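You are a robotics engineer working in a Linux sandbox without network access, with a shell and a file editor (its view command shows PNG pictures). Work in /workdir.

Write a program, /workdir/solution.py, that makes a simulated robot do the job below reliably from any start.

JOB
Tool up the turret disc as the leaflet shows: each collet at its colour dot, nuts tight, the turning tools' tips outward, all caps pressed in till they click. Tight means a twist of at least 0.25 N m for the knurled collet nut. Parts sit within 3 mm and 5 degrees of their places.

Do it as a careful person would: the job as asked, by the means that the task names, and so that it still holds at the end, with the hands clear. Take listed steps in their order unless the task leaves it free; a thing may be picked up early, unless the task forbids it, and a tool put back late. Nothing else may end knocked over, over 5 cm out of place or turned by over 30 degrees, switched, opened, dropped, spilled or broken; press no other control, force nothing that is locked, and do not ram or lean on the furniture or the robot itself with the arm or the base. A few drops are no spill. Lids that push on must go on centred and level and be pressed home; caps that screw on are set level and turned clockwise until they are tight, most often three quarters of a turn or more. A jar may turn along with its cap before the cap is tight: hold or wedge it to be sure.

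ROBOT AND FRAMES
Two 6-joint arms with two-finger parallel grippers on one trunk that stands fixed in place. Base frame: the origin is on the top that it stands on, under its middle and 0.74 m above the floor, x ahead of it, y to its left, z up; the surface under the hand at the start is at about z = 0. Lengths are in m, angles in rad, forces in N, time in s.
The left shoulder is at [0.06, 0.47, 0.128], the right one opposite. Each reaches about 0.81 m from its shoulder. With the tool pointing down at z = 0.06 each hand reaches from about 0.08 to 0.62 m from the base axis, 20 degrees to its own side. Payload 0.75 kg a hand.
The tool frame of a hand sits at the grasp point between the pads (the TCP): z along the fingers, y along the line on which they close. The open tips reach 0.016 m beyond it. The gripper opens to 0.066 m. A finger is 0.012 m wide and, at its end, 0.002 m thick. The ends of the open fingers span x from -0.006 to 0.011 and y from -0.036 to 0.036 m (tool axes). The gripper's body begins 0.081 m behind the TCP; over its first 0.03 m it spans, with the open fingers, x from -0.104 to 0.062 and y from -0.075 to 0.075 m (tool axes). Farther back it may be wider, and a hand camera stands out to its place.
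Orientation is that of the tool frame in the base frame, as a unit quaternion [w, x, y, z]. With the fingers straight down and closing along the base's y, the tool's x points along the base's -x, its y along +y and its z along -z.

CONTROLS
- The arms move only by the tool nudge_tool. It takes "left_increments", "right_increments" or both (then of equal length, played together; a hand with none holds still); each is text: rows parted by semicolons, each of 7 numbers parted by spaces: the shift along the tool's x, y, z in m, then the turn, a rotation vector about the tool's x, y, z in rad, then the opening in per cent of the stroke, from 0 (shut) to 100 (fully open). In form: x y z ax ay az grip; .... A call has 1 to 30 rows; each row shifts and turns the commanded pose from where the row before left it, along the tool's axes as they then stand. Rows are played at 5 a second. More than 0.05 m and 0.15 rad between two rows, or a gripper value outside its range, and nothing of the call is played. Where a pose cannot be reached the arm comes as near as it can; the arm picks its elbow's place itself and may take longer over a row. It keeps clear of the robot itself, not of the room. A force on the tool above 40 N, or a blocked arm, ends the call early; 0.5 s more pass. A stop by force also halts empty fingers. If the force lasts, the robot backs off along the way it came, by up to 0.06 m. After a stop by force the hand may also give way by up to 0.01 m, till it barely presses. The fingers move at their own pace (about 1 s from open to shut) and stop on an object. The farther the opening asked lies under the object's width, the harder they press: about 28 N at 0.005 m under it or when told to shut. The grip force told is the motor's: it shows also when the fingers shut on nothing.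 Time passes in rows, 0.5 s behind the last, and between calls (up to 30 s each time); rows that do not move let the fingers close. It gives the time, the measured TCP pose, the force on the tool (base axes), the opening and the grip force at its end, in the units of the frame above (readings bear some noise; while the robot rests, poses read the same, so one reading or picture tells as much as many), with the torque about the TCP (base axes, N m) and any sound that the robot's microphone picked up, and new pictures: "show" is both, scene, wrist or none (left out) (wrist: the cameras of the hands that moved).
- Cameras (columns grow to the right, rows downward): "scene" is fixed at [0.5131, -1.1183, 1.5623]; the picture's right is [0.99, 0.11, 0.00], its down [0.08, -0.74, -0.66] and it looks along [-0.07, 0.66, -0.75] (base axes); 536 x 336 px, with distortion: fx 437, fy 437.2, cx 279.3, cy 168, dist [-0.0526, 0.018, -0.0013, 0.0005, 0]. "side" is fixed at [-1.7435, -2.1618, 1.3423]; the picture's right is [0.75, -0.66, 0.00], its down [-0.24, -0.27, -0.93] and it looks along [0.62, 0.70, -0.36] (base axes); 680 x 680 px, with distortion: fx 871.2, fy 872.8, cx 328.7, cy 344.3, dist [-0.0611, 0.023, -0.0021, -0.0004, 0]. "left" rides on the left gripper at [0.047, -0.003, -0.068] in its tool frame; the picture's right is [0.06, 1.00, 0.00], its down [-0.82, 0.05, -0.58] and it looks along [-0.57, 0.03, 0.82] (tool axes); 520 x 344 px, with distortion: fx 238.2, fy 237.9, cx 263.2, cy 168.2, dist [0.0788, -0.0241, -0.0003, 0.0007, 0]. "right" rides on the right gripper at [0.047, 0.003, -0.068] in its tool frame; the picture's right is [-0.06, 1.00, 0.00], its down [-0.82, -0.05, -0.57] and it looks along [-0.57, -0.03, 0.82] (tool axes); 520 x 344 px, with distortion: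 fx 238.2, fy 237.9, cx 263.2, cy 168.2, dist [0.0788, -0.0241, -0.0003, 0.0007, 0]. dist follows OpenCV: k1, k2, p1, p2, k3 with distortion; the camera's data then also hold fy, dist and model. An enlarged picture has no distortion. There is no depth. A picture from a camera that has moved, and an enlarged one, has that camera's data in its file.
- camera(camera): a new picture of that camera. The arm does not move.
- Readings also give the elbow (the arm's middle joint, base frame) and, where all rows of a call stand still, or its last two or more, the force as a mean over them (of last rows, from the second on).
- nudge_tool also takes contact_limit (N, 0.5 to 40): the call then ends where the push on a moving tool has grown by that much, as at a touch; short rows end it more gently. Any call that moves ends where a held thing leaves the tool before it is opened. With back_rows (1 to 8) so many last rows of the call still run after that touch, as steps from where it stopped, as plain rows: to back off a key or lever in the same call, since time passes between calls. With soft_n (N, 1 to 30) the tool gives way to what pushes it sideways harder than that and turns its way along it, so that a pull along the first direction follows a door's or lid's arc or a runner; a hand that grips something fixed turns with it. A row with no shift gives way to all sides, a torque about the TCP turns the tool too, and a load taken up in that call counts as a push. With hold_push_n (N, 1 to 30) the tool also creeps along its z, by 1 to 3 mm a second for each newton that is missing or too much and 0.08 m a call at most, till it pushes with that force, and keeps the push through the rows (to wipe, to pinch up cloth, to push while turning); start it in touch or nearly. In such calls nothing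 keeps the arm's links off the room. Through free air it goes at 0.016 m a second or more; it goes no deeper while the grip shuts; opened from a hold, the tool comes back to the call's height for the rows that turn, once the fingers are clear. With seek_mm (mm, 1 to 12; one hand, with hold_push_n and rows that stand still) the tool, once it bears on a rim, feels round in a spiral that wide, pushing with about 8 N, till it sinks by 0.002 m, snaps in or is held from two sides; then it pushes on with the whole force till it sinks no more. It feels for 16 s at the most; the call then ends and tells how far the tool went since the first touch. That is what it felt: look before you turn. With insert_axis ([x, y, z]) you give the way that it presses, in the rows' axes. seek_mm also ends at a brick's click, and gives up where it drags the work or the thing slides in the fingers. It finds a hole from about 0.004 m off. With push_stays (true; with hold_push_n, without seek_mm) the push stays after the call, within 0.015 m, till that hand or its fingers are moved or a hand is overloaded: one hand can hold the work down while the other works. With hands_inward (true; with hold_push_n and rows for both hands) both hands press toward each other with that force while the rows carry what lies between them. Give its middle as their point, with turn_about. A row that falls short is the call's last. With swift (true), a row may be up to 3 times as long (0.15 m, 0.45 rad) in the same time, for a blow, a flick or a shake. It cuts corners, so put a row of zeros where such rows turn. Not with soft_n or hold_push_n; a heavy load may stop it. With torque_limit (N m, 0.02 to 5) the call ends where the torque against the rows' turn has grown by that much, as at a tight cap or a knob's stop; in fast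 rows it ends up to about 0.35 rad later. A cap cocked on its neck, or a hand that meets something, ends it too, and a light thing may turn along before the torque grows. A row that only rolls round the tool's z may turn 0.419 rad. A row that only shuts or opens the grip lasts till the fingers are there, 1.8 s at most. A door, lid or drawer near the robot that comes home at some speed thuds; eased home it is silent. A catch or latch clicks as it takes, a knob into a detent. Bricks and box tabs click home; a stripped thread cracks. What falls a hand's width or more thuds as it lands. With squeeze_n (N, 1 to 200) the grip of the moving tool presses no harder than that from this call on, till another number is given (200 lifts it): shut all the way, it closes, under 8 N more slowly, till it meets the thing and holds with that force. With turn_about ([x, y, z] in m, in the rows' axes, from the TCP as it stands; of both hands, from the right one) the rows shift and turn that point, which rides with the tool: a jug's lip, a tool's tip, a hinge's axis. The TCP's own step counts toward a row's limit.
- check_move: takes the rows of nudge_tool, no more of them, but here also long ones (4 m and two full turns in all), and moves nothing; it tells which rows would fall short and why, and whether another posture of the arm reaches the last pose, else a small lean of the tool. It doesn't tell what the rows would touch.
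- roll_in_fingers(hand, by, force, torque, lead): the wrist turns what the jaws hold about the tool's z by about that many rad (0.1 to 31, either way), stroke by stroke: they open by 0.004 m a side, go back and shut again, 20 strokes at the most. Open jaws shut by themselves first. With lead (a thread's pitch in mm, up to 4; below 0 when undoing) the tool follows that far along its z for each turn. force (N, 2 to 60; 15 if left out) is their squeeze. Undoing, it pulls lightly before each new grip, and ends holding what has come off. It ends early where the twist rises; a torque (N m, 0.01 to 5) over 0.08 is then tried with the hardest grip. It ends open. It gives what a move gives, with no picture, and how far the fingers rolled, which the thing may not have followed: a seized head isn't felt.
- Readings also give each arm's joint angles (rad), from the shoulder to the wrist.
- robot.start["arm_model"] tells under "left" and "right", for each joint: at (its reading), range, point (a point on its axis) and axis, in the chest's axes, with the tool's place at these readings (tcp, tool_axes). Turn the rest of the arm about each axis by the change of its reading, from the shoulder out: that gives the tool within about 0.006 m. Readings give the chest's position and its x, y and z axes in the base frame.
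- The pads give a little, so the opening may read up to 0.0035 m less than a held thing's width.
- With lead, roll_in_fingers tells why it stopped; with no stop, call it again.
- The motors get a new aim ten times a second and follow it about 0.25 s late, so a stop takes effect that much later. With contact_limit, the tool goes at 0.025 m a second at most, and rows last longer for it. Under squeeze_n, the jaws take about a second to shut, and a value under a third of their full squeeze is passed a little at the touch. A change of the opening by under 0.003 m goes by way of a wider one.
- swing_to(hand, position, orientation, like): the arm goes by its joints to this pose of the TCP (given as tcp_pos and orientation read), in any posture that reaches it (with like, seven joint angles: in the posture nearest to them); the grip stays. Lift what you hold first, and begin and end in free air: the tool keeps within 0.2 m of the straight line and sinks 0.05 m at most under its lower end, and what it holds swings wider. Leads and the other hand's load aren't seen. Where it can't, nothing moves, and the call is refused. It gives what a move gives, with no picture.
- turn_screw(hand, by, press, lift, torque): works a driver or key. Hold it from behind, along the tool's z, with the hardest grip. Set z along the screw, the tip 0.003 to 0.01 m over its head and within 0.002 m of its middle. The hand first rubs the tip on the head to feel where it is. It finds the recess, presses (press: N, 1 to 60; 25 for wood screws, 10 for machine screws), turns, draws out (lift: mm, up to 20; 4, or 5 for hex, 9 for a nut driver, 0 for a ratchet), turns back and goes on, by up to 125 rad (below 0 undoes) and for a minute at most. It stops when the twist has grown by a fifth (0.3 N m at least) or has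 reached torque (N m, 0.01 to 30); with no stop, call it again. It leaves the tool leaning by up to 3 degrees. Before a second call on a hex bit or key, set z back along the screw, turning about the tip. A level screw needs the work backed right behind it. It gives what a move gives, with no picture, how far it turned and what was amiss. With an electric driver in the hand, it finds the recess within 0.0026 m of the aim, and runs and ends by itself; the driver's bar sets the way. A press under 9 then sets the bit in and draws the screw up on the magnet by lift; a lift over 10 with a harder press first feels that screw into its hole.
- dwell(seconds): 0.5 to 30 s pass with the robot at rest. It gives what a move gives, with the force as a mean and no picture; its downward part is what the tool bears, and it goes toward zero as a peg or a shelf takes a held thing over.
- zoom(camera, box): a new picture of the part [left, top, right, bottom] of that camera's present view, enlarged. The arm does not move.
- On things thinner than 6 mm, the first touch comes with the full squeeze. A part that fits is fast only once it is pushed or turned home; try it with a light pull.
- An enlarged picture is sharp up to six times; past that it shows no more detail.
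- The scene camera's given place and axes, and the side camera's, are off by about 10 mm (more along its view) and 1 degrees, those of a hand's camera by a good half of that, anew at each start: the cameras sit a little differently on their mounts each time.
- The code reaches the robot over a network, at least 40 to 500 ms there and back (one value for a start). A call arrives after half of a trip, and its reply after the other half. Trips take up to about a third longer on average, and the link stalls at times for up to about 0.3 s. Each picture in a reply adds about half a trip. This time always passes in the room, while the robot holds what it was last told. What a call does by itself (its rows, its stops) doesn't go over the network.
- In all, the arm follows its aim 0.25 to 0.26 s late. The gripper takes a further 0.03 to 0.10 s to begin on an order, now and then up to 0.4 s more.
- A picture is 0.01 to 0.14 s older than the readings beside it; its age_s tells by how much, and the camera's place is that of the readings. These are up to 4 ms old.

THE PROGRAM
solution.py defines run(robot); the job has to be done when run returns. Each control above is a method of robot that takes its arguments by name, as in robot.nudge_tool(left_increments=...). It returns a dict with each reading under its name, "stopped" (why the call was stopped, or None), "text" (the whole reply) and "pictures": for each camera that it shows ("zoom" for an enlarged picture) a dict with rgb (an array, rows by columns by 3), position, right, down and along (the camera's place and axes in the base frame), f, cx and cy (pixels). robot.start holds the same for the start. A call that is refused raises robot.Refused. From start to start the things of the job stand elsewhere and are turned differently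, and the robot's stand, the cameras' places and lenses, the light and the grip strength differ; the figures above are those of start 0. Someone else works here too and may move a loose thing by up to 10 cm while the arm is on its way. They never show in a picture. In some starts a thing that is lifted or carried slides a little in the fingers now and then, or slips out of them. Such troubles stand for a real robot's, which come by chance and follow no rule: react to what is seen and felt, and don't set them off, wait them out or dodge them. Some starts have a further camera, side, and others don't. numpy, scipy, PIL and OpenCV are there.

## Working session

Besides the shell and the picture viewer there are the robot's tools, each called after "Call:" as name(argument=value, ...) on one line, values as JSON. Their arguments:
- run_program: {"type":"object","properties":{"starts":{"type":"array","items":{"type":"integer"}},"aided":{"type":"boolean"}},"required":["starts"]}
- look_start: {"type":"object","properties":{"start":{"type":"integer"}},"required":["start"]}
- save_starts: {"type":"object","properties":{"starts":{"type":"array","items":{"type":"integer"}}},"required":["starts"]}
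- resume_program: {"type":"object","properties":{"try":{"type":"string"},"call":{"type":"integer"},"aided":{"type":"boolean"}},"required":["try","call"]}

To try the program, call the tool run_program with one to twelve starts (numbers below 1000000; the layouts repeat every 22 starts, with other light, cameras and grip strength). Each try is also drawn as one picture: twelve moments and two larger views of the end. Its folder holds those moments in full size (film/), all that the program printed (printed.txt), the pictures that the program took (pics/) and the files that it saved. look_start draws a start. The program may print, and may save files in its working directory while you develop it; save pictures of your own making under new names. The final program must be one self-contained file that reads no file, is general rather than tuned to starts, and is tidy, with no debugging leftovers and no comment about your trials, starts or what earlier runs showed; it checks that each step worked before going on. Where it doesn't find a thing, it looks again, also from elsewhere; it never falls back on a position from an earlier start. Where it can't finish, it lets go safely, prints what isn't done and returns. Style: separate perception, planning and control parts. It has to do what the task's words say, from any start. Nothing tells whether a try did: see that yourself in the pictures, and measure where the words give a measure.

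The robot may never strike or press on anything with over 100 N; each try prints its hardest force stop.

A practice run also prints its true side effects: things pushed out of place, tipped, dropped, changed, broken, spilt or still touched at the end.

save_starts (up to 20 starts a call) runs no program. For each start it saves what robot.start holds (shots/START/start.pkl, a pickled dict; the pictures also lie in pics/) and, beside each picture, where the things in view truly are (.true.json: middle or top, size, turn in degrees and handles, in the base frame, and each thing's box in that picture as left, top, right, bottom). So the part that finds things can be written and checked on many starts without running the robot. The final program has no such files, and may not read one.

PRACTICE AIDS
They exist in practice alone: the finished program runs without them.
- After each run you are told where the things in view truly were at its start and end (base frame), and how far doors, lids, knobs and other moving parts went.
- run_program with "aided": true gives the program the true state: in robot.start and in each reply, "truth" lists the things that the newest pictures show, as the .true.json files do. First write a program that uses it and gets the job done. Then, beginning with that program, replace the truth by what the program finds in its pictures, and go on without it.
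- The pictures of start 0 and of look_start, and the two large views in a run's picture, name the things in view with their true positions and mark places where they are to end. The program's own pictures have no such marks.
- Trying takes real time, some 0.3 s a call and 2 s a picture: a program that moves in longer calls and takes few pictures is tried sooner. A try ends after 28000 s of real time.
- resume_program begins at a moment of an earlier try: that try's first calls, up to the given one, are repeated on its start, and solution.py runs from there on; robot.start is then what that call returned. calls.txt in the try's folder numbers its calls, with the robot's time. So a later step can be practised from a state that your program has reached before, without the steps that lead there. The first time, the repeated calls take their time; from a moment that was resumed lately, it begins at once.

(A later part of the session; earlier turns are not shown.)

```bash
cd /workdir && cat src/c_view.py src/d_catalogue.py
```

```text
# =============================================================================
# Perception: pictures and edge fitting
# =============================================================================

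COLOURS = ["table", "grey", "white", "steel", "black", "red", "orange", "yellow", "gold", "green", "blue"]
TABLE_COLOUR = np.array([70, 112, 113], np.float32)


class View:
    """A picture with its lens; frame is the camera's pose (right, down, along)."""

    def __init__(self, picture):
        self.rgb = np.ascontiguousarray(picture["rgb"], np.uint8)
        self.height, self.width = self.rgb.shape[:2]
        self.focal = np.array([picture["f"], picture.get("fy", picture["f"])], float)
        self.centre = np.array([picture["cx"], picture["cy"]], float)
        self.dist = np.array(picture.get("dist", np.zeros(5)), float)
        axes = np.column_stack([picture["right"], picture["down"], picture["along"]])
        self.frame = pose(picture["position"], Rotation.from_matrix(axes).as_matrix())
        self.blocked = np.zeros((self.height, self.width), bool)
        self.gains = np.ones(3, np.float32)

    @cached_property
    def tones(self):
        return cv2.GaussianBlur(np.log(self.rgb.astype(np.float32) + 25), (0, 0), 0.7)

    def project(self, points):
        """Pixels of points that are given in the camera's frame."""
        xy = points[..., :2] / np.maximum(points[..., 2:], 1e-3)
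        x, y = xy[..., 0], xy[..., 1]
        k1, k2, p1, p2, _ = self.dist
        r2 = np.minimum(x * x + y * y, 2.5)
        scale = 1 + k1 * r2 + k2 * r2 * r2
        bent = np.stack([x * scale + 2 * p1 * x * y + p2 * (r2 + 2 * x * x),
                         y * scale + 2 * p2 * x * y + p1 * (r2 + 2 * y * y)], axis=-1)
        return bent * self.focal + self.centre

    def pixels(self, points):
        return self.project(apply(inverse(self.frame), points))

    def rays(self, pixels):
        """Directions in the camera's frame, scaled to unit depth."""
        lens = np.array([[self.focal[0], 0, self.centre[0]], [0, self.focal[1], self.centre[1]], [0, 0, 1]])
        xy = cv2.undistortPoints(np.asarray(pixels, float).reshape(-1, 1, 2), lens, self.dist)[:, 0]
        return np.column_stack([xy, np.ones(len(xy))])

    def on_level(self, pixels, z):
        """Where the rays through the pixels meet the level plane at height z."""
        rays = self.rays(pixels) @ self.frame[:3, :3].T
        eye = self.frame[:3, 3]
        return eye + rays * ((z - eye[2]) / np.minimum(rays[:, 2], -1e-3))[:, None]

    def shows(self, pixels, border=2):
        u, v = np.rint(np.clip(pixels, -1e4, 1e4)).astype(int).T
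        inside = (u >= border) & (v >= border) & (u < self.width - border) & (v < self.height - border)
        return inside & ~self.blocked[np.clip(v, 0, self.height - 1), np.clip(u, 0, self.width - 1)]

    @cached_property
    def grain(self):
        """The edge strength that plain surfaces show."""
        steps = np.linalg.norm(self.tones[::3, 2:] - self.tones[::3, :-2], axis=2)[~self.blocked[::3, 1:-1]] / 2
        return max(0.008, 1.3 * np.median(steps))

    def edge_profiles(self, pixels, normals, reach):
        """Edge strength along each normal, from -reach to reach pixels."""
        steps = np.arange(-reach - 1, reach + 2)[None, :, None]
        total = 0
        for aside in (-1.2, 0, 1.2):
            spots = pixels[:, None] + steps * normals[:, None] + aside * (normals[:, ::-1] * (1, -1))[:, None]
            total = total + cv2.remap(self.tones, spots.astype(np.float32), None, cv2.INTER_LINEAR,
                                      borderMode=cv2.BORDER_REPLICATE)
        return np.linalg.norm(total[:, 2:] - total[:, :-2], axis=2) / 6

    @cached_property
    def edge_maps(self):
        """For each of eight directions, how surely an edge runs that way near each pixel."""
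        smooth = cv2.GaussianBlur(self.tones, (0, 0), 0.7)
        dx, dy = cv2.Sobel(smooth, -1, 1, 0) / 8, cv2.Sobel(smooth, -1, 0, 1) / 8
        xx, yy, xy = (dx * dx).sum(2), (dy * dy).sum(2), (dx * dy).sum(2)
        strength = np.sqrt(xx + yy)
        direction = 0.5 * np.arctan2(2 * xy, xx - yy)
        floor = 1.3 * self.grain
        quality = np.clip((strength - floor) / (strength + floor), 0, 1) * ~self.blocked
        return np.array([cv2.GaussianBlur(quality * np.cos(direction - k * math.pi / 8) ** 8, (0, 0), 1.0)
                         for k in range(8)], np.float32)

    def silhouette(self, solid, frame):
        """Corner pixels of the area that a solid covers, or None if it is out of sight."""
        spots = apply(inverse(self.frame) @ frame, solid.skin)
        spots = spots[np.abs(spots[:, :2]).max(axis=1) < 3 * spots[:, 2]]
        return cv2.convexHull(np.rint(self.project(spots)).astype(np.int32)) if len(spots) > 2 else None

    def paint(self, bodies):
        """A picture of the colour numbers that these (shape, pose) would show; 0 where there is none."""
        canvas = np.zeros((self.height, self.width), np.uint8)
        for shape, frame in bodies:
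            eye = apply(inverse(frame), self.frame[:3, 3])
            for solid in sorted(shape.solids, key=lambda s: -(s.normals @ eye - s.offsets).max()):
                corners = self.silhouette(solid, frame)
                if corners is not None:
                    cv2.fillConvexPoly(canvas, corners, COLOURS.index(solid.colour))
        return canvas

    def table_colour(self):
        hue, saturation, value = cv2.split(cv2.cvtColor(self.rgb, cv2.COLOR_RGB2HSV))
        return self.rgb[(abs(hue - 90.0) < 12) & (saturation > 60) & (value > 50) & ~self.blocked]

    @cached_property
    def colours(self):
        """For each colour's name, the pixels that may be of that colour."""
        rgb = cv2.GaussianBlur(self.rgb, (0, 0), 0.7) * self.gains
        hsv = cv2.cvtColor(np.clip(rgb, 0, 255).astype(np.uint8), cv2.COLOR_RGB2HSV)
        hue, saturation, value = cv2.split(hsv)
        table = (hue > 80) & (hue < 99) & (saturation > 62) & (value > 38)
        pale = saturation < 62
        yellow = (hue > 16) & (hue < 36) & (saturation > 110) & (value > 45)
        return {"table": table, "yellow": yellow, "gold": yellow,
                "red": ((hue < 6) | (hue > 172)) & (saturation > 110) & (value > 60),
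                "orange": (hue >= 6) & (hue <= 16) & (saturation > 140) & (value > 80),
                "green": (hue > 54) & (hue < 78) & (saturation > 95) & (value > 45),
                "blue": (hue > 101) & (hue < 125) & (saturation > 105) & (value > 55),
                "black": ~table & (value < 92) & ((saturation < 105) | (value < 45)),
                "white": pale & (value > 125), "grey": pale & (value > 55), "steel": pale & (value > 55)}


class HandView(View):
    """A hand camera's picture, placed by the arm's calibration, with the fingers masked out."""

    def __init__(self, picture, chain, reply):
        super().__init__(picture)
        self.chain = chain
        self.read_frame = self.frame
        self.joints = chain.read_joints(reply)
        self.gap = reply[chain.side + "_finger_gap"]
        self.relocate()

    def relocate(self):
        self.frame = self.chain.true_camera(self.read_frame, self.joints)
        self.gains = self.chain.camera_gains
        fingers = self.paint([(finger_shape(round(self.gap / MM, 1)), self.frame @ inverse(self.chain.true_mount()))])
        margin = int(self.focal[0] / (110 if self.chain.calibrated else 22))
        self.blocked = cv2.dilate(fingers, np.ones((2 * margin + 1, 2 * margin + 1))) > 0
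        self.__dict__.pop("colours", None)


def outline_in(view, shape, in_camera, others=()):
    """The shape's visible edge points with their pixels, picture normals and weights.

    others lists (shape, pose in the camera) of things that may stand in the way.
    """
    points, tangents, weights = shape.seen_from(inverse(in_camera)[:3, 3])
    spots = apply(in_camera, points)
    pixels = view.project(spots)
    steps = view.project(apply(in_camera, points + tangents * 1e-4)) - pixels
    keep = view.shows(pixels) & (spots[:, 2] > 0.01)
    middle = apply(in_camera, shape.middle)
    for other, frame in others:
        centre = apply(frame, other.middle)
        nearest = middle * np.clip(centre @ middle / (middle @ middle), 0, 1)
        if np.linalg.norm(centre - nearest) < other.radius + shape.radius:
            back = inverse(frame)
            keep[keep] = ~other.hides(apply(back, spots[keep]), back[:3, 3])
    return points[keep], pixels[keep], unit(steps[keep, ::-1] * (1, -1)), weights[keep]


def match_edges(view, shape, in_camera, reach, others=()):
    """For each visible edge point, the picture's best edge within reach pixels.

    Returns the points, their normals, the matched pixels, the matches' weights
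    and the points' own weights.
    """
    points, pixels, normals, weights = outline_in(view, shape, in_camera, others)
    if not len(points):
        return points, normals, pixels, weights, weights
    reach = max(2, int(round(reach)))
    strength = view.edge_profiles(pixels, normals, reach + 1)
    left, middle, right = strength[:, :-2], strength[:, 1:-1], strength[:, 2:]
    offsets = np.arange(-reach, reach + 1)
    quality = np.clip((middle - view.grain) / (middle + view.grain), 0, 1) * ((middle >= left) & (middle > right))
    best = np.argmax(quality * np.exp(-0.5 * (offsets / (0.7 * reach)) ** 2), axis=1)
    pick = np.arange(len(points)), best
    fine = 0.5 * (left - right)[pick] / np.minimum((left - 2 * middle + right)[pick], -1e-6)
    found = pixels + normals * (offsets[best] + np.clip(fine, -0.5, 0.5))[:, None]
    return points, normals, found, weights * quality[pick] * view.shows(found), weights
# =============================================================================
# The job's things (sizes in millimetres, each part from its foot up)
# =============================================================================

HUB_HEIGHT = 8.5
DISC_LEVEL = 58.7
COLLET_STATIONS = {"red": 2, "yellow": 4, "green": 7}


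def station(number, radius=101.7, height=0.0):
    """A station's place on the disc's face, with x pointing outward."""
    return turn(UP, (number - 1) * 45 * DEG) @ shift(radius * MM, 0, height * MM)


def dot(colour):
    return station(COLLET_STATIONS[colour], 46, HUB_HEIGHT)


def disc_shape():
    shape = Shape(4.0).in_colour("grey").prism(regular(8, 133.2), -40, 0, foot=0)
    shape.prism(regular(8, 78), 0, HUB_HEIGHT, foot=0).circle(21, HUB_HEIGHT)
    shape.spacing = 2.5
    for number in range(1, 9):
        shape.circle(10.2, 0, station(number)[:2, 3] / MM)
    for colour in COLLET_STATIONS:
        shape.circle(8.6, HUB_HEIGHT, dot(colour)[:2, 3] / MM, weight=2)
    return shape


def plate_shape():
    shape = Shape(4.0).in_colour("white").prism(rectangle(78.6, 118.9), -36.5, 0, foot=0.3)
    for centre in itertools.product((-42.1, 42.1), (-82.2, 0, 82.2)):
        shape.circle(10.5, 0, centre)
    return shape


def leaflet_shape():
    shape, face = Shape(8.0).in_colour("white"), (-260, 0, 143)
    corners = np.array([(0, -210, 0), (0, 210, 0), (143, 210, 260), (143, -210, 260)])
    for a, b in zip(corners, np.roll(corners, -1, axis=0)):
        shape.line(a, b, face, face)
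    return shape.solid([*corners, (195, -210, 0), (195, 210, 0)])


def mast_shape():
    shape = Shape(6.0).in_colour("grey").lathe([(52, 0), (52, 45)]).in_colour("black").lathe([(45, 45), (34, 115)])
    return shape.solid([(x + back, y, z) for back, z, size in ((0, 100, 22), (-190, 700, 60)) for x, y in regular(8, size)])


def arm_base_shape():
    shape = Shape(5.0).in_colour("black").prism(regular(8, 100), 0, 8).lathe([(66, 8), (63, 80)])
    return shape.lathe([(52, 80), (45, 150)]).box((-185, -60), (-55, 55), (0, 62))


PAD_X = 3.0 * MM
TIP_Z = 16.0 * MM


@lru_cache(maxsize=None)
def finger_shape(gap):
    """Both fingers in the tool's frame; the edges are those that the camera sees of open ones."""
    shape = Shape(2.0).in_colour("black")
    tip = [(8.1, 0, 16), (8.1, 1.7, 16), (-1.7, 0, 16), (-1.7, 1.7, 16)]
    middle = [(18.9, 3, -29), (18.9, 15.2, -29), (-9.5, 0, -29), (-9.5, 14, -29)]
    root = [(26, 4, -68), (26, 21, -68), (-16, 0, -68), (-16, 21, -68)]
    for side in (1, -1):
        a, b, c = ((np.array(ring) + (0, gap / 2, 0)) * (1, side, 1) for ring in (tip, middle, root))
        shape.line(a[1], b[1], -UP, -UP).line(a[2], b[2], -UP, -UP)
        shape.line(a[0], a[2], -UP, -UP, 4).line(a[0], a[1], -UP, -UP, 4)
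        shape.solid([*a, *b]).solid([*b, *c])
    return shape


@lru_cache(maxsize=None)
def hand_shape(gap):
    """The whole hand, its body a little larger than it is."""
    shape = Shape(5.0).box((-26, 33), (-79, 79), (-109, -66)).box((20, 66), (-22, 22), (-100, -61))
    shape.box((-119, -50), (-31, 31), (-146, -84)).box((-60, 39), (-39, 39), (-235, -95))
    shape.solids += finger_shape(gap).solids
    return shape


def cap_shape(colour, stem, neck, head, top, bevel):
    shape = Shape(2.0).in_colour(colour).lathe([(stem, 0), (stem, neck)])
    return shape.lathe([(head, neck), (head, top - bevel), (head - bevel, top)])


def holder_shape(colour):
    shape = Shape(2.5).in_colour(colour).lathe([(9, 0), (9, 32)], weight=0.5)
    return shape.prism(rectangle(23, 23, 2.8), 32, 50)


def collet_shape(colour, mouth):
    shape = Shape(1.5).lathe([(9.8, 0), (12.4, 23.8)], weight=0.5)
    return shape.in_colour(colour).lathe([(12.4, 23.8), (12.4, 34), (11.4, 35)]).circle(mouth, 35)


def drill_shape(colour, radius, length, point):
    shape = Shape(2.0).in_colour(colour).lathe([(radius, 0), (radius, length - point)])
    return shape.solid([(x, y, length - point) for x, y in regular(8, radius * 0.9)] + [(0, 0, length)])


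def nut_shape():
    shape = Shape(2.0).in_colour("black").lathe([(20.4, 0), (20.4, 26)])
    return shape.circle(8.4, 26).circle(16, 0, faces=((0, -1), (0, -1)))


def turning_tool_shape(colour, insert):
    shape = Shape(1.5).in_colour(colour).prism(rectangle(5.9, 5.9), 0, 54)
    shape.prism(rectangle(9.8, 5.9) + (3.9, 0), 54, 65.5)
    return shape.in_colour("gold").prism(insert, 65.5, 70)


class Band:
    """A stretch of a part's axis that the fingers can take: round, or flat on `sides` sides."""

    def __init__(self, bottom, top, width, sides=0):
        self.bottom, self.top, self.width, self.sides = bottom, top, width, sides


class Kind:
    """A sort of thing.

    symmetry is how often it looks the same in a turn about its axis (0: always).
    rests lists the (tilt, spin) in degrees at which it can lie on a level surface.
    """

    def __init__(self, name, shape, colour, symmetry, rests=((0, 0),), bands=(), level=None):
        self.name, self.shape, self.colour, self.symmetry, self.bands = name, shape, colour, symmetry, bands
        self.rests = []
        for tilt, spin in rests:
            tipped = turn(Y_AXIS, tilt * DEG) @ turn(UP, spin * DEG)
            x, y, _ = apply(tipped, shape.middle)
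            height = -apply(tipped, shape.corners)[:, 2].min() if level is None else level
            self.rests.append(shift(-x, -y, height) @ tipped)
        self.level = self.rests[0][2, 3]

    def twins(self, frame):
        """The poses that look the same as the given one."""
        count = self.symmetry or 24
        return np.array([frame @ turn(UP, 2 * math.pi * k / count) for k in range(count)])

    def headings(self, rest, step):
        """The turns about the vertical that give different looks to a resting pose."""
        upright = abs(rest[2, 2]) > 0.99
        if upright and not self.symmetry:
            return [0.0]
        return np.arange(0, 2 * math.pi / (self.symmetry if upright else 1) - 1e-6, step)


def tilts(*angles):
    return [(angle, 0) for angle in angles]


DISC = Kind("disc", disc_shape(), "grey", 1, level=DISC_LEVEL * MM)
PLATE = Kind("plate", plate_shape(), "white", 2)
RACK = Kind("rack", Shape(3.0).in_colour("white").prism(rectangle(60.1, 117.9), -29, 0, foot=0.3), "white", 2)
LEAFLET = Kind("leaflet", leaflet_shape(), "white", 1)
MAST = Kind("mast", mast_shape(), "black", 1)
ARM_BASE = Kind("arm base", arm_base_shape(), "black", 1)

BLUE_CAP = Kind("blue cap", cap_shape("blue", 9, 13.5, 16, 24, 1.5), "blue", 0,
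                tilts(0, 62.6, 90, 180), [Band(13.5, 22.5, 32)])
ORANGE_CAP = Kind("orange cap", cap_shape("orange", 19.9, 10.4, 26, 22.8, 2), "orange", 0,
                  tilts(0, 60, 90, 180), [Band(10.4, 21, 52)])
COLLET_HOLDER = Kind("collet holder", holder_shape("steel").lathe([(15.3, 50), (15.3, 74)]).circle(12.6, 74), "steel", 4,
                     tilts(0, 66.4, 90, 108, 180), [Band(32, 50, 46, 4), Band(50, 73, 30.6)])
TURNING_HOLDER = Kind("turning holder", holder_shape("black").prism(rectangle(16, 16), 50, 74).outline(rectangle(7.2, 7.2), 74),
                      "black", 4, tilts(0, 66.4, 90, 106, 180), [Band(32, 50, 46, 4), Band(50, 74, 32, 4)])
COLLETS = {colour: Kind(colour + " collet", collet_shape(colour, mouth), colour, 0, tilts(0, 86, 180), [Band(22, 34, 24.8)])
           for colour, mouth in (("red", 5.1), ("yellow", 6.1), ("green", 7.1))}
SPOT_DRILL = Kind("spot drill", drill_shape("gold", 4, 66, 4), "gold", 0, tilts(0, 90), [Band(0, 62, 8)])
TWIST_DRILL = Kind("twist drill", drill_shape("black", 5, 76, 3), "black", 0, tilts(0, 90), [Band(0, 73, 10)])
REAMER = Kind("reamer", drill_shape("steel", 6, 74, 1), "steel", 0, tilts(0, 90), [Band(0, 73, 12)])
NUT = Kind("nut", nut_shape(), "black", 0, tilts(0, 90, 180), [Band(0, 25, 41.5)])
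TOOL_RESTS = [(0, 0), (90, 90), (90, -90), (90, 180), (76, 0)]
TOOL_BANDS = [Band(0, 65, 11.8, 4)]
FACING_TOOL = Kind("facing tool", turning_tool_shape("black", [(23, 0), (11, 6), (-1, 0), (11, -6)]), "black", 1,
                   TOOL_RESTS, TOOL_BANDS)
THREADING_TOOL = Kind("threading tool", turning_tool_shape("steel", [(22, 0), (7, 6), (7, -6)]), "steel", 1,
                      TOOL_RESTS, TOOL_BANDS)

# Where the rack holds each thing's foot, in the rack's frame.
RACK_SLOTS = {kind: shift(x * MM, y * MM, z * MM) @ turn(UP, math.pi) for kind, (x, y, z) in {
    COLLETS["red"]: (-33, 75, -9), COLLETS["yellow"]: (-33, 0, -9), COLLETS["green"]: (-33, -75, -9),
    SPOT_DRILL: (32.5, 96, -25), TWIST_DRILL: (32.5, 48, -25), REAMER: (32.5, 0, -25),
    FACING_TOOL: (32.5, -48, -25), THREADING_TOOL: (32.5, -96, -25)}.items()}
```

```bash
cd /workdir && cat src/e_fitting.py src/f_calibration.py src/g_world.py src/h_search.py src/i_survey.py
```

```text
class Fit:
    """A pose found from pictures: how well the edges bear it out, and how well it is pinned down."""

    def __init__(self, frame, support, seen, information):
        self.frame = frame
        self.support = support           # share of the visible edges that were found
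        self.seen = seen                 # how many edge points were in view
        self.information = information   # on a twist in the body's own frame


def fit_pose(shape, frame, views, reaches, spread, axes=np.eye(3), others=(), prior=None):
    """Refine a pose so that the shape's edges lie on those of the pictures.

    reaches gives each round's search distance in metres. spread is how far the pose may
    be from the prior, as three shifts of its middle and three turns along the given axes.
    """
    prior = frame if prior is None else prior
    to_hinge = adjoint(inverse(pose(shape.middle, prior[:3, :3].T @ axes)))
    stiffness = to_hinge.T @ np.diag(1 / np.square(spread)) @ to_hinge
    sights = [(view, inverse(view.frame)) for view in views]
    for reach in reaches:
        matches, seen = [], 0.0
        for view, into in sights:
            local = into @ frame
            pixels = max(2.0, reach * view.focal[0] / max(apply(local, shape.middle)[2], 0.03))
            *match, weights = match_edges(view, shape, local, pixels, [(s, into @ f) for s, f in others])
            matches.append((view, into, pixels, *match))
            seen += weights.sum()
        for _ in range(2):
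            information, pull, found = np.zeros((6, 6)), np.zeros(6), 0.0
            for view, into, pixels, points, normals, targets, weights in matches:
                local = into @ frame
                spots = apply(local, points)
                misses = ((view.project(spots) - targets) * normals).sum(1)
                slopes = np.column_stack([normals, -(normals * spots[:, :2]).sum(1) / spots[:, 2]])
                slopes = (slopes * view.focal[0] / spots[:, 2:]) @ local[:3, :3]
                slopes = np.hstack([slopes, np.cross(points, slopes)])
                trust = weights / (1 + (misses / (0.45 * pixels)) ** 2) ** 2
                noise = max(1.5, 0.6 * pixels) ** 2
                information += slopes.T @ (slopes * trust[:, None]) / noise
                pull += slopes.T @ (trust * misses) / noise
                found += trust.sum()
            pull += stiffness @ untwist(inverse(prior) @ frame)
            frame = frame @ twist(-np.linalg.solve(information + stiffness, pull))
    return Fit(frame, found / max(seen, 1e-6), seen, information)
# =============================================================================
# Perception: calibration of the arms and their cameras
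# =============================================================================

class Calibration:
    """Finds both arms' errors together with the places of the level things that they saw."""

    VIEW_NOISE = np.array([0.3 * MM] * 3 + [0.1 * DEG] * 3)

    def __init__(self, chains):
        self.chains = chains
        self.sightings = []

    def add(self, view, thing, fit):
        """Note where a thing was seen from a hand's camera; thing is None for its own fingers."""
        back = inverse(fit.frame) @ view.frame
        carry = adjoint(back)
        cover = np.linalg.inv(fit.information + 1e-3 * np.eye(6)) + carry @ np.diag(self.VIEW_NOISE ** 2) @ carry.T
        self.sightings.append((view, thing, back, np.linalg.cholesky(np.linalg.inv(cover)).T))

    def solve(self):
        things = [thing for thing in dict.fromkeys(sighting[1] for sighting in self.sightings) if thing]
        size = len(Chain.ERROR_SPREAD)
        arm_slots = {chain: np.arange(size) + size * i for i, chain in enumerate(self.chains)}
        thing_slots = {thing: np.arange(4) + 2 * size + 4 * i for i, thing in enumerate(things)}
        values = np.concatenate([chain.errors for chain in self.chains]
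                                + [[*thing.frame[:3, 3], heading(thing.frame)] for thing in things])
        means, spreads = values.copy(), np.ones(len(values))
        for slots in arm_slots.values():
            means[slots], spreads[slots] = 0, Chain.ERROR_SPREAD
        for thing, slots in thing_slots.items():
            means[slots[2]], spreads[slots[2]] = thing.kind.level, 0.5 * MM
        for patience in (1e4, 100, 30):
            normal, pull = np.diag(1 / spreads ** 2), (values - means) / spreads ** 2
            for sighting in self.sightings:
                slots = np.concatenate([arm_slots[sighting[0].chain], thing_slots.get(sighting[1], [])]).astype(int)
                miss = self.misfit(sighting, values[slots])
                slopes = np.array([self.misfit(sighting, values[slots] + step) - miss
                                   for step in np.eye(len(slots)) * 1e-6]) / 1e-6
                trust = 1 / (1 + miss @ miss / patience)
                normal[np.ix_(slots, slots)] += trust * slopes @ slopes.T
                pull[slots] += trust * slopes @ miss
            values = values - np.linalg.solve(normal, pull)
        for chain, slots in arm_slots.items():
            chain.errors = values[slots]
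        for thing, slots in thing_slots.items():
            thing.frame = pose(values[slots[:3]], rot(UP * values[slots[3]]))

    @staticmethod
    def misfit(sighting, values):
        view, thing, back, root = sighting
        if thing is None:
            return root @ untwist(back @ inverse(view.chain.true_mount(values)))
        camera = view.chain.true_camera(view.read_frame, view.joints, values[:-4])
        return root @ untwist(back @ inverse(camera) @ pose(values[-4:-1], rot(UP * values[-1])))
# =============================================================================
# Perception: what is where
# =============================================================================

class Thing:
    def __init__(self, kind, frame):
        self.kind = kind
        self.shape = kind.shape
        self.frame = frame
        self.seat = None      # the thing in whose socket it stands
        self.fitted = False   # whether it is in its place on the disc

    @property
    def middle(self):
        return apply(self.frame, self.shape.middle)


class World:
    CELL = 5 * MM

    def __init__(self, chains):
        self.things = [Thing(MAST, np.eye(4))] + [Thing(ARM_BASE, shift(*chain.shoulder[:2])) for chain in chains]
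        self.grid = np.stack(np.meshgrid(np.arange(-0.2, 0.9, self.CELL), np.arange(-0.8, 0.95, self.CELL), [0.0],
                                         indexing="ij"), axis=-1)[:, :, 0]
        self.on_table = np.ones(self.grid.shape[:2], bool)

    def add(self, kind, frame):
        self.things.append(Thing(kind, frame))
        return self.things[-1]

    def all_of(self, kind):
        return [thing for thing in self.things if thing.kind is kind]

    def bodies(self, *apart_from):
        """(shape, pose) of the things, the large ones first."""
        things = sorted(self.things, key=lambda thing: -thing.shape.radius)
        return [(thing.shape, thing.frame) for thing in things if thing not in apart_from]

    def ground(self, points):
        """The height of the level surface that a thing would rest on at each point."""
        heights = np.zeros(points.shape[:-1])
        for thing in self.things:
            if thing.kind in (DISC, PLATE, RACK, ARM_BASE):
                local = apply(inverse(thing.frame), points)[..., :2]
                for solid in thing.shape.solids:
                    walls = np.abs(solid.normals[:, 2]) < 0.5
                    inside = (local @ solid.normals[walls, :2].T < solid.offsets[walls]).all(axis=-1)
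                    heights = np.where(inside, np.maximum(heights, solid.corners[:, 2].max() + thing.frame[2, 3]), heights)
        return heights

    def mosaic(self, views, maps, points):
        """The mean of the views' maps at the points, nearer views counting more; NaN marks no evidence."""
        total, weights = np.zeros(points.shape[:2]), np.full(points.shape[:2], 1.0)
        for view, values in zip(views, maps):
            spots = apply(inverse(view.frame), points)
            values = np.where(view.blocked, np.nan, values).astype(np.float32)
            seen = cv2.remap(values, view.project(spots).astype(np.float32), None, cv2.INTER_NEAREST, borderValue=np.nan)
            weight = (np.isfinite(seen) & (spots[..., 2] > 0.03)) * (0.6 / np.linalg.norm(spots, axis=-1)) ** 4
            total += weight * np.nan_to_num(seen)
            weights += weight
        return total / weights

    def find_table(self, views):
        teal = self.mosaic(views, [view.colours["table"] for view in views], self.grid) > 0.4
        teal = cv2.morphologyEx(teal.astype(np.uint8), cv2.MORPH_OPEN, np.ones((7, 7)))
        self.on_table = cv2.fillConvexPoly(teal.copy(), cv2.convexHull(cv2.findNonZero(teal)), 1) > 0
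LOOKALIKES = {"steel": ("grey", "white", "steel"), "white": ("grey", "white"), "yellow": ("yellow", "gold"),
              "gold": ("yellow", "gold")}


def find_disc_in(view):
    """The disc's pose from its three colour dots and its edges, or None."""
    level = (DISC_LEVEL + HUB_HEIGHT) * MM
    spots = []
    for colour in COLLET_STATIONS:
        _, _, stats, centres = cv2.connectedComponentsWithStats(view.colours[colour].astype(np.uint8))
        centres = centres[(stats[:, 4] > 12) & (stats[:, 4] < 2500)]
        spots.append(view.on_level(centres, level)[:, :2] @ (1, 1j) if len(centres) else [])
    pattern = np.array([dot(colour)[:2, 3] @ (1, 1j) for colour in COLLET_STATIONS])
    offsets, eye, fits = pattern - pattern.mean(), view.frame[:3, 3], []
    for triple in map(np.array, itertools.product(*spots)):
        factor = np.vdot(offsets, triple - triple.mean()) / np.vdot(offsets, offsets)
        if abs(abs(factor) - 1) < 0.25 and np.abs(factor * offsets - triple + triple.mean()).max() < 8 * MM:
            centre = triple.mean() - factor * pattern.mean()
            place = eye + ((centre.real, centre.imag, level) - eye) / abs(factor) - UP * HUB_HEIGHT * MM
            fits.append(fit_pose(DISC.shape, pose(place, rot(UP * np.angle(factor))), [view],
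                                 np.array([12, 8, 6, 4, 2]) * MM, [0.02] * 3 + [0.05] * 3))
    return max((fit for fit in fits if fit.support > 0.42), key=lambda fit: fit.support, default=None)


class Search:
    """Finds things in a set of placed views, by their colours first and then by their edges."""

    def __init__(self, world, views):
        self.world = world
        self.views = views

    def unexplained(self, view, colour, bodies):
        """Pixels of the colour that no known thing accounts for; NaN where one would look the same."""
        expected = cv2.dilate(view.paint(bodies), np.ones((3, 3)))
        alike = np.isin(expected, [COLOURS.index(name) for name in LOOKALIKES.get(colour, (colour,))])
        return np.where(alike, np.nan, view.colours[colour])

    def seeds(self, kind, most, near=None, within=None):
        """Places on the table and on the fixtures where something of the kind's colour stands out."""
        world = self.world
        ground = world.ground(world.grid)
        points = world.grid + (ground + min(kind.shape.radius * 0.6, 0.035))[..., None] * UP
        bodies = world.bodies()
        heat = world.mosaic(self.views, [self.unexplained(view, kind.colour, bodies) for view in self.views], points)
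        heat *= world.on_table
        if near is not None:
            heat *= np.linalg.norm(points[..., :2] - near[:2], axis=-1) < within
        size = min(kind.shape.radius, 0.12) / world.CELL
        heat = cv2.GaussianBlur(heat, (0, 0), 0.3 * size)
        spots = []
        while len(spots) < most and heat.max() > 0.08:
            row, column = np.unravel_index(heat.argmax(), heat.shape)
            spots.append(world.grid[row, column] + UP * ground[row, column])
            cv2.circle(heat, (int(column), int(row)), int(max(0.8 * size, 4)), 0, -1)
        return spots

    def best_views(self, spot, radius, count, bodies):
        """The views that show a place best."""
        ring = spot + np.vstack([np.pad(regular(8, radius * 0.7), ((0, 0), (0, 1))), (0, 0, 0)])
        merits = []
        for view in self.views:
            spots = apply(inverse(view.frame), ring)
            clear = view.shows(view.project(spots)) & (spots[:, 2] > 0.03)
            for shape, frame in bodies:
                if clear.any() and shape.radius > 0.1:
                    back = inverse(frame)
                    clear &= ~shape.hides(apply(back, ring), apply(back, view.frame[:3, 3]))
            merits.append(clear.mean() ** 3 * view.focal[0] / np.linalg.norm(spots[-1]))
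        return [self.views[i] for i in np.argsort(merits)[::-1][:count] if merits[i] > 0.15 * max(merits)]

    @staticmethod
    def slide(shape, frame, views, reach):
        """The level shift that lays the shape's outline best on the views' edges, and its score."""
        steps = np.linspace(-reach, reach, 17)
        moves = np.stack(np.meshgrid(steps, steps, [0.0]), axis=-1).reshape(-1, 3)
        middle = apply(frame, shape.middle)
        scores, total = np.zeros(len(moves)), 10.0
        for view in views:
            _, pixels, normals, weights = outline_in(view, shape, inverse(view.frame) @ frame)
            every = len(pixels) // 60 + 1
            offsets = view.pixels(middle + moves) - view.pixels(middle)
            u, v = np.rint(pixels[::every, None] + offsets).astype(int).T
            bins = np.rint(np.arctan2(normals[::every, 1], normals[::every, 0]) * 8 / math.pi).astype(int) % 8
            scores += view.edge_maps[bins, v.clip(0, view.height - 1), u.clip(0, view.width - 1)] @ weights[::every]
            total += weights[::every].sum()
        return scores.max() / total, shift(*moves[scores.argmax()]) @ frame

    def colour_agreement(self, kind, frame, views, stray):
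        """How well the shape's silhouette covers its colours, and no more of them is left beside it."""
        shares = []
        for view, strays in zip(views, stray):
            painted = view.paint([(kind.shape, frame)])
            inside = (painted > 0) & ~view.blocked
            if inside.sum() < 10:
                continue
            right = sum((view.colours[COLOURS[number]] & inside & (painted == number)).sum()
                        for number in np.unique(painted[inside]))
            mirrored = (painted == COLOURS.index("steel")) & inside & (view.colours["table"] | view.colours["black"])
            width = int(0.012 * view.focal[0] / np.linalg.norm(view.frame[:3, 3] - frame[:3, 3]))
            beside = cv2.dilate(painted, np.ones((2 * width + 1, 2 * width + 1))).astype(bool) & (painted == 0)
            missed = (strays[beside & ~view.blocked] == 1).sum()
            shares.append(min(right + 0.5 * mirrored.sum(), inside.sum()) / (inside.sum() + missed))
        return np.mean(shares) if shares else 0.0

    def identify(self, kind, spot, reach=0.018, apart_from=()):
        """The best resting pose for a thing of the kind near a spot on the ground: (score, pose)."""
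        bodies = self.world.bodies(*apart_from)
        shape = kind.shape
        views = self.best_views(spot + UP * min(0.6 * shape.radius, 0.04), shape.radius, 4, bodies)
        if not views:
            return 0.0, shift(*spot)
        large = shape.radius > 0.1
        guesses = []
        for rest in kind.rests:
            slid = [self.slide(shape, shift(*spot) @ turn(UP, angle) @ rest, views[:3], reach)
                    for angle in kind.headings(rest, (6 if large else 15) * DEG)]
            guesses += sorted(slid, key=lambda guess: -guess[0])[:3]
        stray = [self.unexplained(view, kind.colour, bodies) for view in views]
        reaches = np.array([20, 12, 8, 5, 3] if large else [5, 3, 2]) * MM
        spread = np.array([20 * MM, 20 * MM, 0.3 * MM, 0.05 * DEG, 0.05 * DEG, 10 * DEG] if large else
                          [5 * MM, 5 * MM, 1.5 * MM, 2 * DEG, 2 * DEG, 10 * DEG])
        results = []
        for _, frame in sorted(guesses, key=lambda guess: -guess[0])[:5]:
            fit = fit_pose(shape, frame, views, reaches, spread, others=bodies)
            support = fit.support * fit.seen / (fit.seen + 10)
            results.append((math.sqrt(support * self.colour_agreement(kind, fit.frame, views, stray)), fit.frame))
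        return max(results, key=lambda result: result[0])
class Survey:
    """Makes sense of the first pictures: calibrates the arms and finds the fixtures."""

    def __init__(self, world, chains):
        self.world, self.chains = world, chains
        self.calibration = Calibration(chains)
        self.disc = None
        self.used = set()

    def learn_camera(self, views):
        """Take a hand camera's colour cast from the table and its seat on the mount from the fingers."""
        chain = views[0].chain
        teal = np.vstack([view.table_colour() for view in views])
        chain.camera_gains = TABLE_COLOUR / np.median(teal, axis=0).astype(np.float32)
        steady = copy.copy(views[0])
        steady.__dict__ = {name: value for name, value in vars(steady).items() if name not in vars(View)}
        steady.rgb = np.median([view.rgb for view in views], axis=0).astype(np.uint8)
        steady.blocked = np.zeros_like(steady.blocked)
        fingers, tool = finger_shape(round(steady.gap / MM, 1)), steady.frame @ inverse(chain.true_mount())
        fits = [fit_pose(fingers, tool @ shift(x, y, z), [steady], np.array([6, 4, 3, 2, 1, 0.6, 0.6]) * MM,
                         [6 * MM] * 3 + [0.5 * DEG] * 3, prior=tool)
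                for x, y, z in np.vstack([np.zeros(3), np.eye(3), -np.eye(3)]) * (6 * MM, 6 * MM, 10 * MM)]
        fit = max(fits, key=lambda fit: fit.support)
        if fit.support > 0.5:
            self.calibration.add(steady, None, fit)
        chain.calibrated = True

    def update(self, views):
        self.calibration.solve()
        for view in views:
            view.relocate()

    def find_disc(self, views):
        """Add the views that show the disc's three dots; returns whether both arms have seen it."""
        self.update(views)
        for view in views:
            fit = None if view in self.used else find_disc_in(view)
            if fit:
                self.disc = self.disc or self.world.add(DISC, fit.frame)
                self.calibration.add(view, self.disc, fit)
                self.used.add(view)
        self.update(views)
        return {view.chain for view in self.used} == set(self.chains)

    def refine(self, views):
        """Add the views that show only a part of the disc."""
        for view in views:
            if view not in self.used:
                fit = fit_pose(DISC.shape, self.disc.frame, [view], np.array([10, 7, 5, 3, 2]) * MM, [0.01] * 3 + [0.03] * 3)
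                if fit.support > 0.45 and fit.seen > 120:
                    self.calibration.add(view, self.disc, fit)
                    self.used.add(view)
        self.update(views)
```

```bash
cd /workdir && cat src/k_clearance.py src/l_grasps.py src/p_arm.py; cat tmp/e2.py
```

```text
# =============================================================================
# Planning: clearance and paths
# =============================================================================

ROOMY = 0.03


class Obstacles:
    """The table and the given (shape, pose) bodies."""

    def __init__(self, bodies, table=True):
        self.table = table
        self.bodies = [(shape, inverse(frame), apply(frame, shape.skin)) for shape, frame in bodies]
        self.centres = np.array([apply(frame, shape.middle) for shape, frame in bodies]).reshape(-1, 3)
        self.radii = np.array([shape.radius for shape, _ in bodies])

    def clearance(self, shape, frame):
        """The smallest gap between a shape and the obstacles, counted up to ROOMY."""
        corners, back = apply(frame, shape.corners), inverse(frame)
        gap = min(ROOMY, corners[:, 2].min()) if self.table else ROOMY
        bounds = shape.distance_to(apply(back, self.centres)) - self.radii
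        for i in np.argsort(bounds):
            if bounds[i] > gap or gap < -ROOMY / 10:
                break
            other, into, skin = self.bodies[i]
            local = apply(back, skin)
            local = local[((local > shape.bounds[0] - gap) & (local < shape.bounds[1] + gap)).all(axis=1)]
            gap = min(gap, other.distance_to(apply(into, corners)).min(), shape.distance_to(local).min(initial=gap))
        return gap

    def clearance_along(self, moving, tools):
        """The smallest gap over some tool poses; moving lists (shape, pose in the tool)."""
        gap = ROOMY
        for tool in tools:
            for shape, frame in moving:
                gap = min(gap, self.clearance(shape, tool @ frame))
            if gap < 0:
                break
        return gap


def line(start, end, step=0.012):
    count = int(np.linalg.norm(end[:3, 3] - start[:3, 3]) / step) + 2
    return [blend(start, end, share) for share in np.linspace(0, 1, count)]


def arc(chain, start, end, step=0.06):
    """Tool poses on the way that the joints take from one pose to another."""
    a, b = chain.joints_for(start), chain.joints_for(end)
    count = int((np.abs(b - a) * (1, 1, 0.8, 0.5, 0.5, 0.3)).max() / step) + 2
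    return [chain.links(q)[2] for q in np.linspace(a, b, count)]


def raised(chain, tool, height):
    """The pose lifted, and drawn in toward the shoulder as far as the arm's length needs."""
    tool = shift(z=height) @ tool
    inward = unit((chain.shoulder - tool[:3, 3]) * (1, 1, 0))
    for _ in range(20):
        if chain.stretch(tool) > 0.97:
            tool = shift(*inward * 0.01) @ tool
    return tool


def plan_path(chain, obstacles, moving, start, end):
    """Waypoints, joined by joint moves, that lead from start to end with room to spare; or None."""
    need = [min(0.018, 0.8 * obstacles.clearance_along(moving, [tool]) - MM) for tool in (start, end)]

    def is_clear(a, b):
        tools = arc(chain, a, b)
        for tool in tools[1:-1]:
            away = [np.linalg.norm(tool[:3, 3] - place[:3, 3]) for place in (start, end)]
            if obstacles.clearance_along(moving, [tool]) < min(0.018, *(np.array(need) + 0.1 * np.array(away))):
                return False
        return True

    if is_clear(start, end):
        return [end]
    top = max(start[2, 3], end[2, 3])
    for level in (top, top + 0.04, top + 0.09, top + 0.16):
        a, b = (raised(chain, tool, level - tool[2, 3]) for tool in (start, end))
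        upright = raised(chain, pose((a[:3, 3] + b[:3, 3]) / 2, POINTING_DOWN[:3, :3]), 0.05)
        for stops in ([a], [b], [a, b], [a, upright, b]):
            if all(is_clear(p, q) for p, q in zip([start] + stops, stops + [end])):
                return stops + [end]
    return None
# =============================================================================
# Planning: grasps
# =============================================================================

BACK_OFF = 0.07


class Grasps:
    """Ways to hold a part: the tool's poses in its frame, the widths taken and how poor each hold is."""

    def __init__(self, frames, widths, costs, shape=None):
        self.frames, self.widths, self.costs = np.array(frames), np.array(widths), np.array(costs)
        self.shape = shape
        self.alone = Obstacles([(shape, np.eye(4))] if shape else [], table=False)
        self.checked = {}

    def is_sound(self, i):
        """Whether the hand keeps clear of the rest of the part."""
        if i not in self.checked:
            self.checked[i] = self.alone.clearance(hand_shape(round(self.widths[i]) + 3), self.frames[i]) > 0.9 * MM
        return self.checked[i]


def pitched(height, azimuth, pitch, bite):
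    """The tool, pitched from a part's axis, with its fingertips `bite` beyond a point on that axis."""
    return (shift(z=height) @ turn(UP, azimuth) @ turn(Y_AXIS, pitch) @ POINTING_DOWN
            @ shift(-PAD_X, 0, bite - TIP_Z))


@lru_cache(maxsize=None)
def grasps_of(kind):
    frames, widths, costs = [], [], []
    for band in kind.bands:
        azimuths = np.arange(0, 360 / (kind.symmetry or 360), 360 / (band.sides or 24)) * DEG
        heights = np.linspace(band.bottom + 3, band.top - 1, min(10, int((band.top - band.bottom) / 2.5) + 1))
        for height, bite, pitch in itertools.product(heights, (3.5, 6, 10), np.arange(-130, 131, 10) * DEG):
            sine, cosine = abs(math.sin(pitch)) + 1e-6, math.cos(pitch)
            ahead, behind = min(bite / (abs(cosine) + 1e-6), 5.5 / sine), min(16, 6.5 / sine)
            below, above = (ahead, behind) if cosine > 0 else (behind, ahead)
            low, high = max(band.bottom, height - below), min(band.top, height + above)
            if high - low < 5:
                continue
            overhang = abs((low + high) / 2 - kind.shape.middle[2] / MM) * sine
            cost = (2.5 * ramp(high - low, 13, 5) + 0.9 * (pitch / (45 * DEG)) ** 2 + 0.3 * (pitch * bite < 0)
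                    + sine * ramp(bite, 9, 3) * (0.3 if band.sides else 1.2) + 0.01 * overhang)
            for azimuth in azimuths:
                frames.append(pitched(height * MM, azimuth, pitch, bite * MM))
                widths.append(band.width)
                costs.append(cost)
    return Grasps(frames, widths, costs, kind.shape)


def spread_for(width):
    """How far, in millimetres, to open the fingers round a part: amply, or just enough."""
    return [min(66, round(width) + more) for more in (16, 8)]


class Options:
    """How well one arm can use each grasp on a part that is, or is to be, at one of the given poses.

    rise is how far the part travels straight up from there, or down to there.
    """

    def __init__(self, chain, obstacles, grasps, frames, rise):
        self.obstacles, self.grasps, self.frames, self.rise = obstacles, grasps, frames, rise
        self.tools = frames[None] @ grasps.frames[:, None]
        ends = [self.tools, shift(z=rise) @ self.tools, self.tools @ shift(z=-BACK_OFF * 0.7)]
        joints = [chain.joints_for(tools) for tools in ends]
        swings = np.max([np.abs(q - joints[0]).max(axis=-1) for q in joints], axis=0)
        lowest = (self.tools[..., 2, :3] @ hand_shape(40).corners.T).min(axis=-1) + self.tools[..., 2, 3]
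        self.rough = np.max([chain.strain(tools) for tools in ends], axis=0) + ramp(swings, 0.45, 0.9)
        self.rough += 0.5 * (1 + self.tools[..., 2, 2])
        self.rough[(lowest < MM) | (swings > 0.9)] = np.inf
        self.bound = self.rough.min(axis=1)
        self.known = {}

    def best(self, i):
        """The (cost, part's pose, opening) of the best way to use grasp i."""
        if i not in self.known:
            result = (np.inf, None, None)
            for k in np.argsort(self.rough[i]) if self.grasps.is_sound(i) else ():
                if self.rough[i, k] >= result[0]:
                    break
                crowding, opening = self.crowding(self.tools[i, k], self.grasps.widths[i])
                result = min(result, (self.rough[i, k] + crowding, self.frames[k], opening), key=lambda r: r[0])
            self.known[i] = result
        return self.known[i]

    def crowding(self, tool, width):
        """The cost of the hand's nearness to other things, and the opening that makes it least."""
        def gap(opening, tools):
            return self.obstacles.clearance_along([(hand_shape(opening), np.eye(4))], tools)

        least = gap(round(width), [tool])
        if least < 1.2 * MM:
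            return np.inf, None
        least = min(least, gap(round(width), line(tool, shift(z=self.rise) @ tool, 0.02)[1:]) + 2 * MM)
        way_in = [tool @ shift(z=-back) for back in (0, 0.012, 0.028, 0.048, BACK_OFF)]
        costs = []
        for narrowness, opening in enumerate(spread_for(width)):
            room = min(least, gap(opening, way_in))
            costs.append((1.5 * ramp(room, 7 * MM, MM) + 0.6 * narrowness if room > 1.2 * MM else np.inf, opening))
            if room >= least:
                break
        return min(costs)


def best_grasp(grasps, stages, patience=250):
    """The (cost, number) of the grasp that serves all the stages best; the number is None if none does."""
    bounds = grasps.costs + sum(stage.bound for stage in stages)
    best = (np.inf, None)
    for count, i in enumerate(np.argsort(bounds)):
        if bounds[i] >= best[0] - 0.15 * count / 10 or (count > patience and best[1] is not None):
            break
        cost = grasps.costs[i]
        for stage in stages:
            if cost < best[0]:
                cost += stage.best(i)[0]
        best = min(best, (cost, i), key=lambda entry: entry[0])
    return best
# =============================================================================
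# Control: one arm
# =============================================================================

class Trouble(Exception):
    """A step did not go as it should."""


class Link:
    """The robot, and its latest reply."""

    def __init__(self, robot):
        self.robot = robot
        self.reply = robot.start

    def call(self, control, **arguments):
        reply = getattr(self.robot, control)(**arguments)
        self.reply = {**self.reply, **reply}
        return reply


class Arm:
    # How far each joint trails its command before friction lets it move.
    PLAY = np.array([2.5, 12, 7, 5, 8, 7]) * 1e-3
    STROKE = 66.0

    def __init__(self, link, side):
        self.link, self.side = link, side
        self.chain = Chain(link.reply, side)
        self.lead = np.zeros(6)
        self.opening = self.STROKE
        self.held = None    # the thing in the fingers
        self.grip = None    # its pose in the tool's frame

    @property
    def reading(self):
        return self.chain.read_tool(self.link.reply)

    @property
    def tool(self):
        """Where the tool truly is."""
        return self.chain.true_tool(self.reading, self.chain.joints_for(self.reading))

    @property
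    def gap(self):
        return self.link.reply[self.side + "_finger_gap"] / MM

    @property
    def force(self):
        return np.array(self.link.reply[self.side + "_wrist_force"])

    def moving_bodies(self):
        hand = (hand_shape(round(self.gap)), np.eye(4))
        return [hand, (self.held.shape, self.grip)] if self.held else [hand]

    def send(self, steps, **options):
        """Play steps of the tool, each along its own axes; returns the last reply."""
        opening = min(100.0, 100 * self.opening / self.STROKE)
        rows = [" ".join(f"{value:.6f}" for value in (*step, opening)) for step in steps]
        for first in range(0, len(rows), 30):
            last = first + 30 >= len(rows)
            arguments = {**options, "show": options.get("show", "none") if last else "none"}
            reply = self.link.call("nudge_tool", **{self.side + "_increments": ";".join(rows[first:first + 30])}, **arguments)
            if reply["stopped"]:
                break
        if self.held:
            self.held.frame = self.tool @ self.grip
        return reply

    def rest(self, rows=1, **options):
        return self.send([np.zeros(6)] * rows, **options)

    def set_opening(self, opening, **options):
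        self.opening = opening
        return self.rest(**options)

    def move(self, waypoints, straight=False, speed=0.2, **options):
        """Go through true tool poses, by straight lines or by the joints, allowing for the joints' play."""
        chain = self.chain
        start = chain.joints_for(self.reading)
        before, joints, steps = start, start + self.lead, []
        first = joints
        for waypoint in waypoints:
            goal = chain.joints_for(chain.reading_for(waypoint))
            way = np.sign(goal - before) * (np.abs(goal - before) > 0.12 * self.PLAY)
            lead = joints - before
            lead = np.where(way != 0, way * np.maximum(way * lead, 0.65 * self.PLAY), lead)
            steps += self.steps_between(joints, goal + lead, straight, speed)
            if waypoint is not waypoints[-1]:
                steps.append(np.zeros(6))
            before, joints = goal, goal + lead
        reply = self.send(steps, **options)
        moved = chain.joints_for(self.reading) - start
        self.lead = np.zeros(6) if reply["stopped"] else np.clip(self.lead + joints - first - moved, -self.PLAY, self.PLAY)
        return reply

    def steps_between(self, a, b, straight, speed):
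        start, end = self.chain.links(a)[2], self.chain.links(b)[2]
        count = max(1, math.ceil(np.abs(b - a).max() / 0.16), math.ceil(np.linalg.norm((end - start)[:3, 3]) / speed * 5))
        while True:
            times = np.linspace(0, 1, count + 1)
            shares = times - 0.6 * np.sin(2 * math.pi * times) / (2 * math.pi)
            poses = [blend(start, end, share) if straight else self.chain.links(a + (b - a) * share)[2] for share in shares]
            steps = [untwist(inverse(p) @ q) for p, q in zip(poses, poses[1:])]
            if all(np.linalg.norm(step[:3]) < min(0.048, 0.3 * speed) and np.linalg.norm(step[3:]) < 0.145 for step in steps):
                return steps
            count += 1 + count // 10

    def settle(self, target, point=(0, 0, 0), across=0.5 * MM, along=1.0 * MM, tries=7):
        """Correct the tool's pose until a point that rides with it is in place; returns its remaining error."""
        for attempt in range(tries + 1):
            tool = self.tool
            error = apply(target, point) - apply(tool, point)
            askew = np.linalg.norm(rotvec(target[:3, :3].T @ tool[:3, :3])) > 0.8 * DEG
            ease = 1 + 0.15 * attempt
            if attempt == tries or (math.hypot(*error[:2]) < across * ease and abs(error[2]) < along * ease and not askew):
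                return error
            self.move([target if askew else shift(*error) @ tool], straight=True, speed=0.05)

    def view(self, reply=None):
        reply = reply or self.link.call("camera", camera=self.side)
        return HandView(reply["pictures"][self.side], self.chain, self.link.reply)
import pickle
SURVEY={"left":[(0.3,-50,-10,0),(0.15,-80,-10,0),(0.16,-35,-10,0),(0.15,15,-10,0),(0.15,55,-10,0),(0.3,40,5,45),(0.42,28,5,-90),(0.45,10,5,-90),(0.45,-20,5,-45),(0.3,-10,-10,0)],
        "right":[(0.3,65,-10,0),(0.15,80,-10,0),(0.15,35,-10,45),(0.42,12,5,90),(0.45,35,5,90),(0.3,28,-10,0)]}
def vp(c,r,az,pitch,roll,h=0.31):
    return shift(*c.shoulder[:2])@turn(UP,az*DEG)@shift(r,0,h)@turn(Y_AXIS,-pitch*DEG)@turn(UP,roll*DEG)@POINTING_DOWN
def aim(c,spot,dist,az,lean,roll,off=19):
    T=shift(*spot)@turn(UP,az)@turn(Y_AXIS,-lean*DEG)@turn(UP,roll*DEG)@turn(Y_AXIS,off*DEG)@POINTING_DOWN
    ray=rot(Y_AXIS*-off*DEG)@UP
    return T@shift(*(-ray*dist-c.mount[:3,3]))
def run(robot):
    link=Link(robot); arms={s:Arm(link,s) for s in('left','right')}; data=[]; views=[]
    world=World([a.chain for a in arms.values()]); sv=Survey(world,[a.chain for a in arms.values()])
    def shot(a,T):
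        r=a.move([T],speed=0.25,show='wrist'); data.append(dict(side=a.side,cam=r['pictures'][a.side],r={k:x for k,x in r.items() if k!='pictures'})); views.append(a.view(r))
        if r['stopped'] or 'short' in r['text']: print('trouble',r['stopped'],T[:3,3])
    arms['right'].move([vp(arms['right'].chain,0.2,0,0,0)])
    for s,a in arms.items():
        for v in SURVEY[s]: shot(a,vp(a.chain,*v))
        sv.learn_camera([v for v in views if v.chain is a.chain])
    print(sv.find_disc(views))
    for s,a in arms.items():
        c=a.chain; spot=sv.disc.frame[:3,3]; d=spot-c.shoulder; az=math.atan2(d[1],d[0]); sg=1 if s=='right' else -1
        for dist,daz,lean,roll in((0.3,0,25,0),(0.3,35,30,-70),(0.3,-35,30,70),(0.27,0,12,0),(0.3,0,45,0)):
            for extra in(0,5,10,15,20):
                T=aim(c,spot,dist,az+daz*DEG,lean+extra,roll)
                if c.strain(T)<3: shot(a,T); break
        a.move([vp(c,0.2,0,0,0)])
    sv.find_disc(views); sv.refine(views)
    print(sv.disc.frame[:3,3],len(sv.used),[np.round(a.chain.errors[:6]/DEG,1) for a in arms.values()])
    pickle.dump(dict(data=data,start=robot.start),open('survey.pkl','wb'))
    rng=np.random.default_rng(0); a=arms['left']; n=[0]; send=a.send
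    def cs(*k,**o): n[0]+=1; return send(*k,**o)
    a.send=cs
    for i in range(8):
        T=vp(a.chain,rng.uniform(.25,.52),rng.uniform(-70,-35),rng.uniform(0,25),rng.uniform(-40,40),0.16)
        a.move([shift(z=.05)@T]); e0=(shift(z=.05)@T-a.tool)[:3,3]; a.move([T],straight=True,speed=.08); e1=(T-a.tool)[:3,3]; n[0]=0
        e=a.settle(T); print(np.round(e0/MM,1),np.round(e1/MM,1),n[0],np.round(e/MM,1),a.force)
    for o in(40,20,0,30): a.set_opening(o); print(o,a.gap,link.reply['left_finger_force'],link.reply['t'])
```

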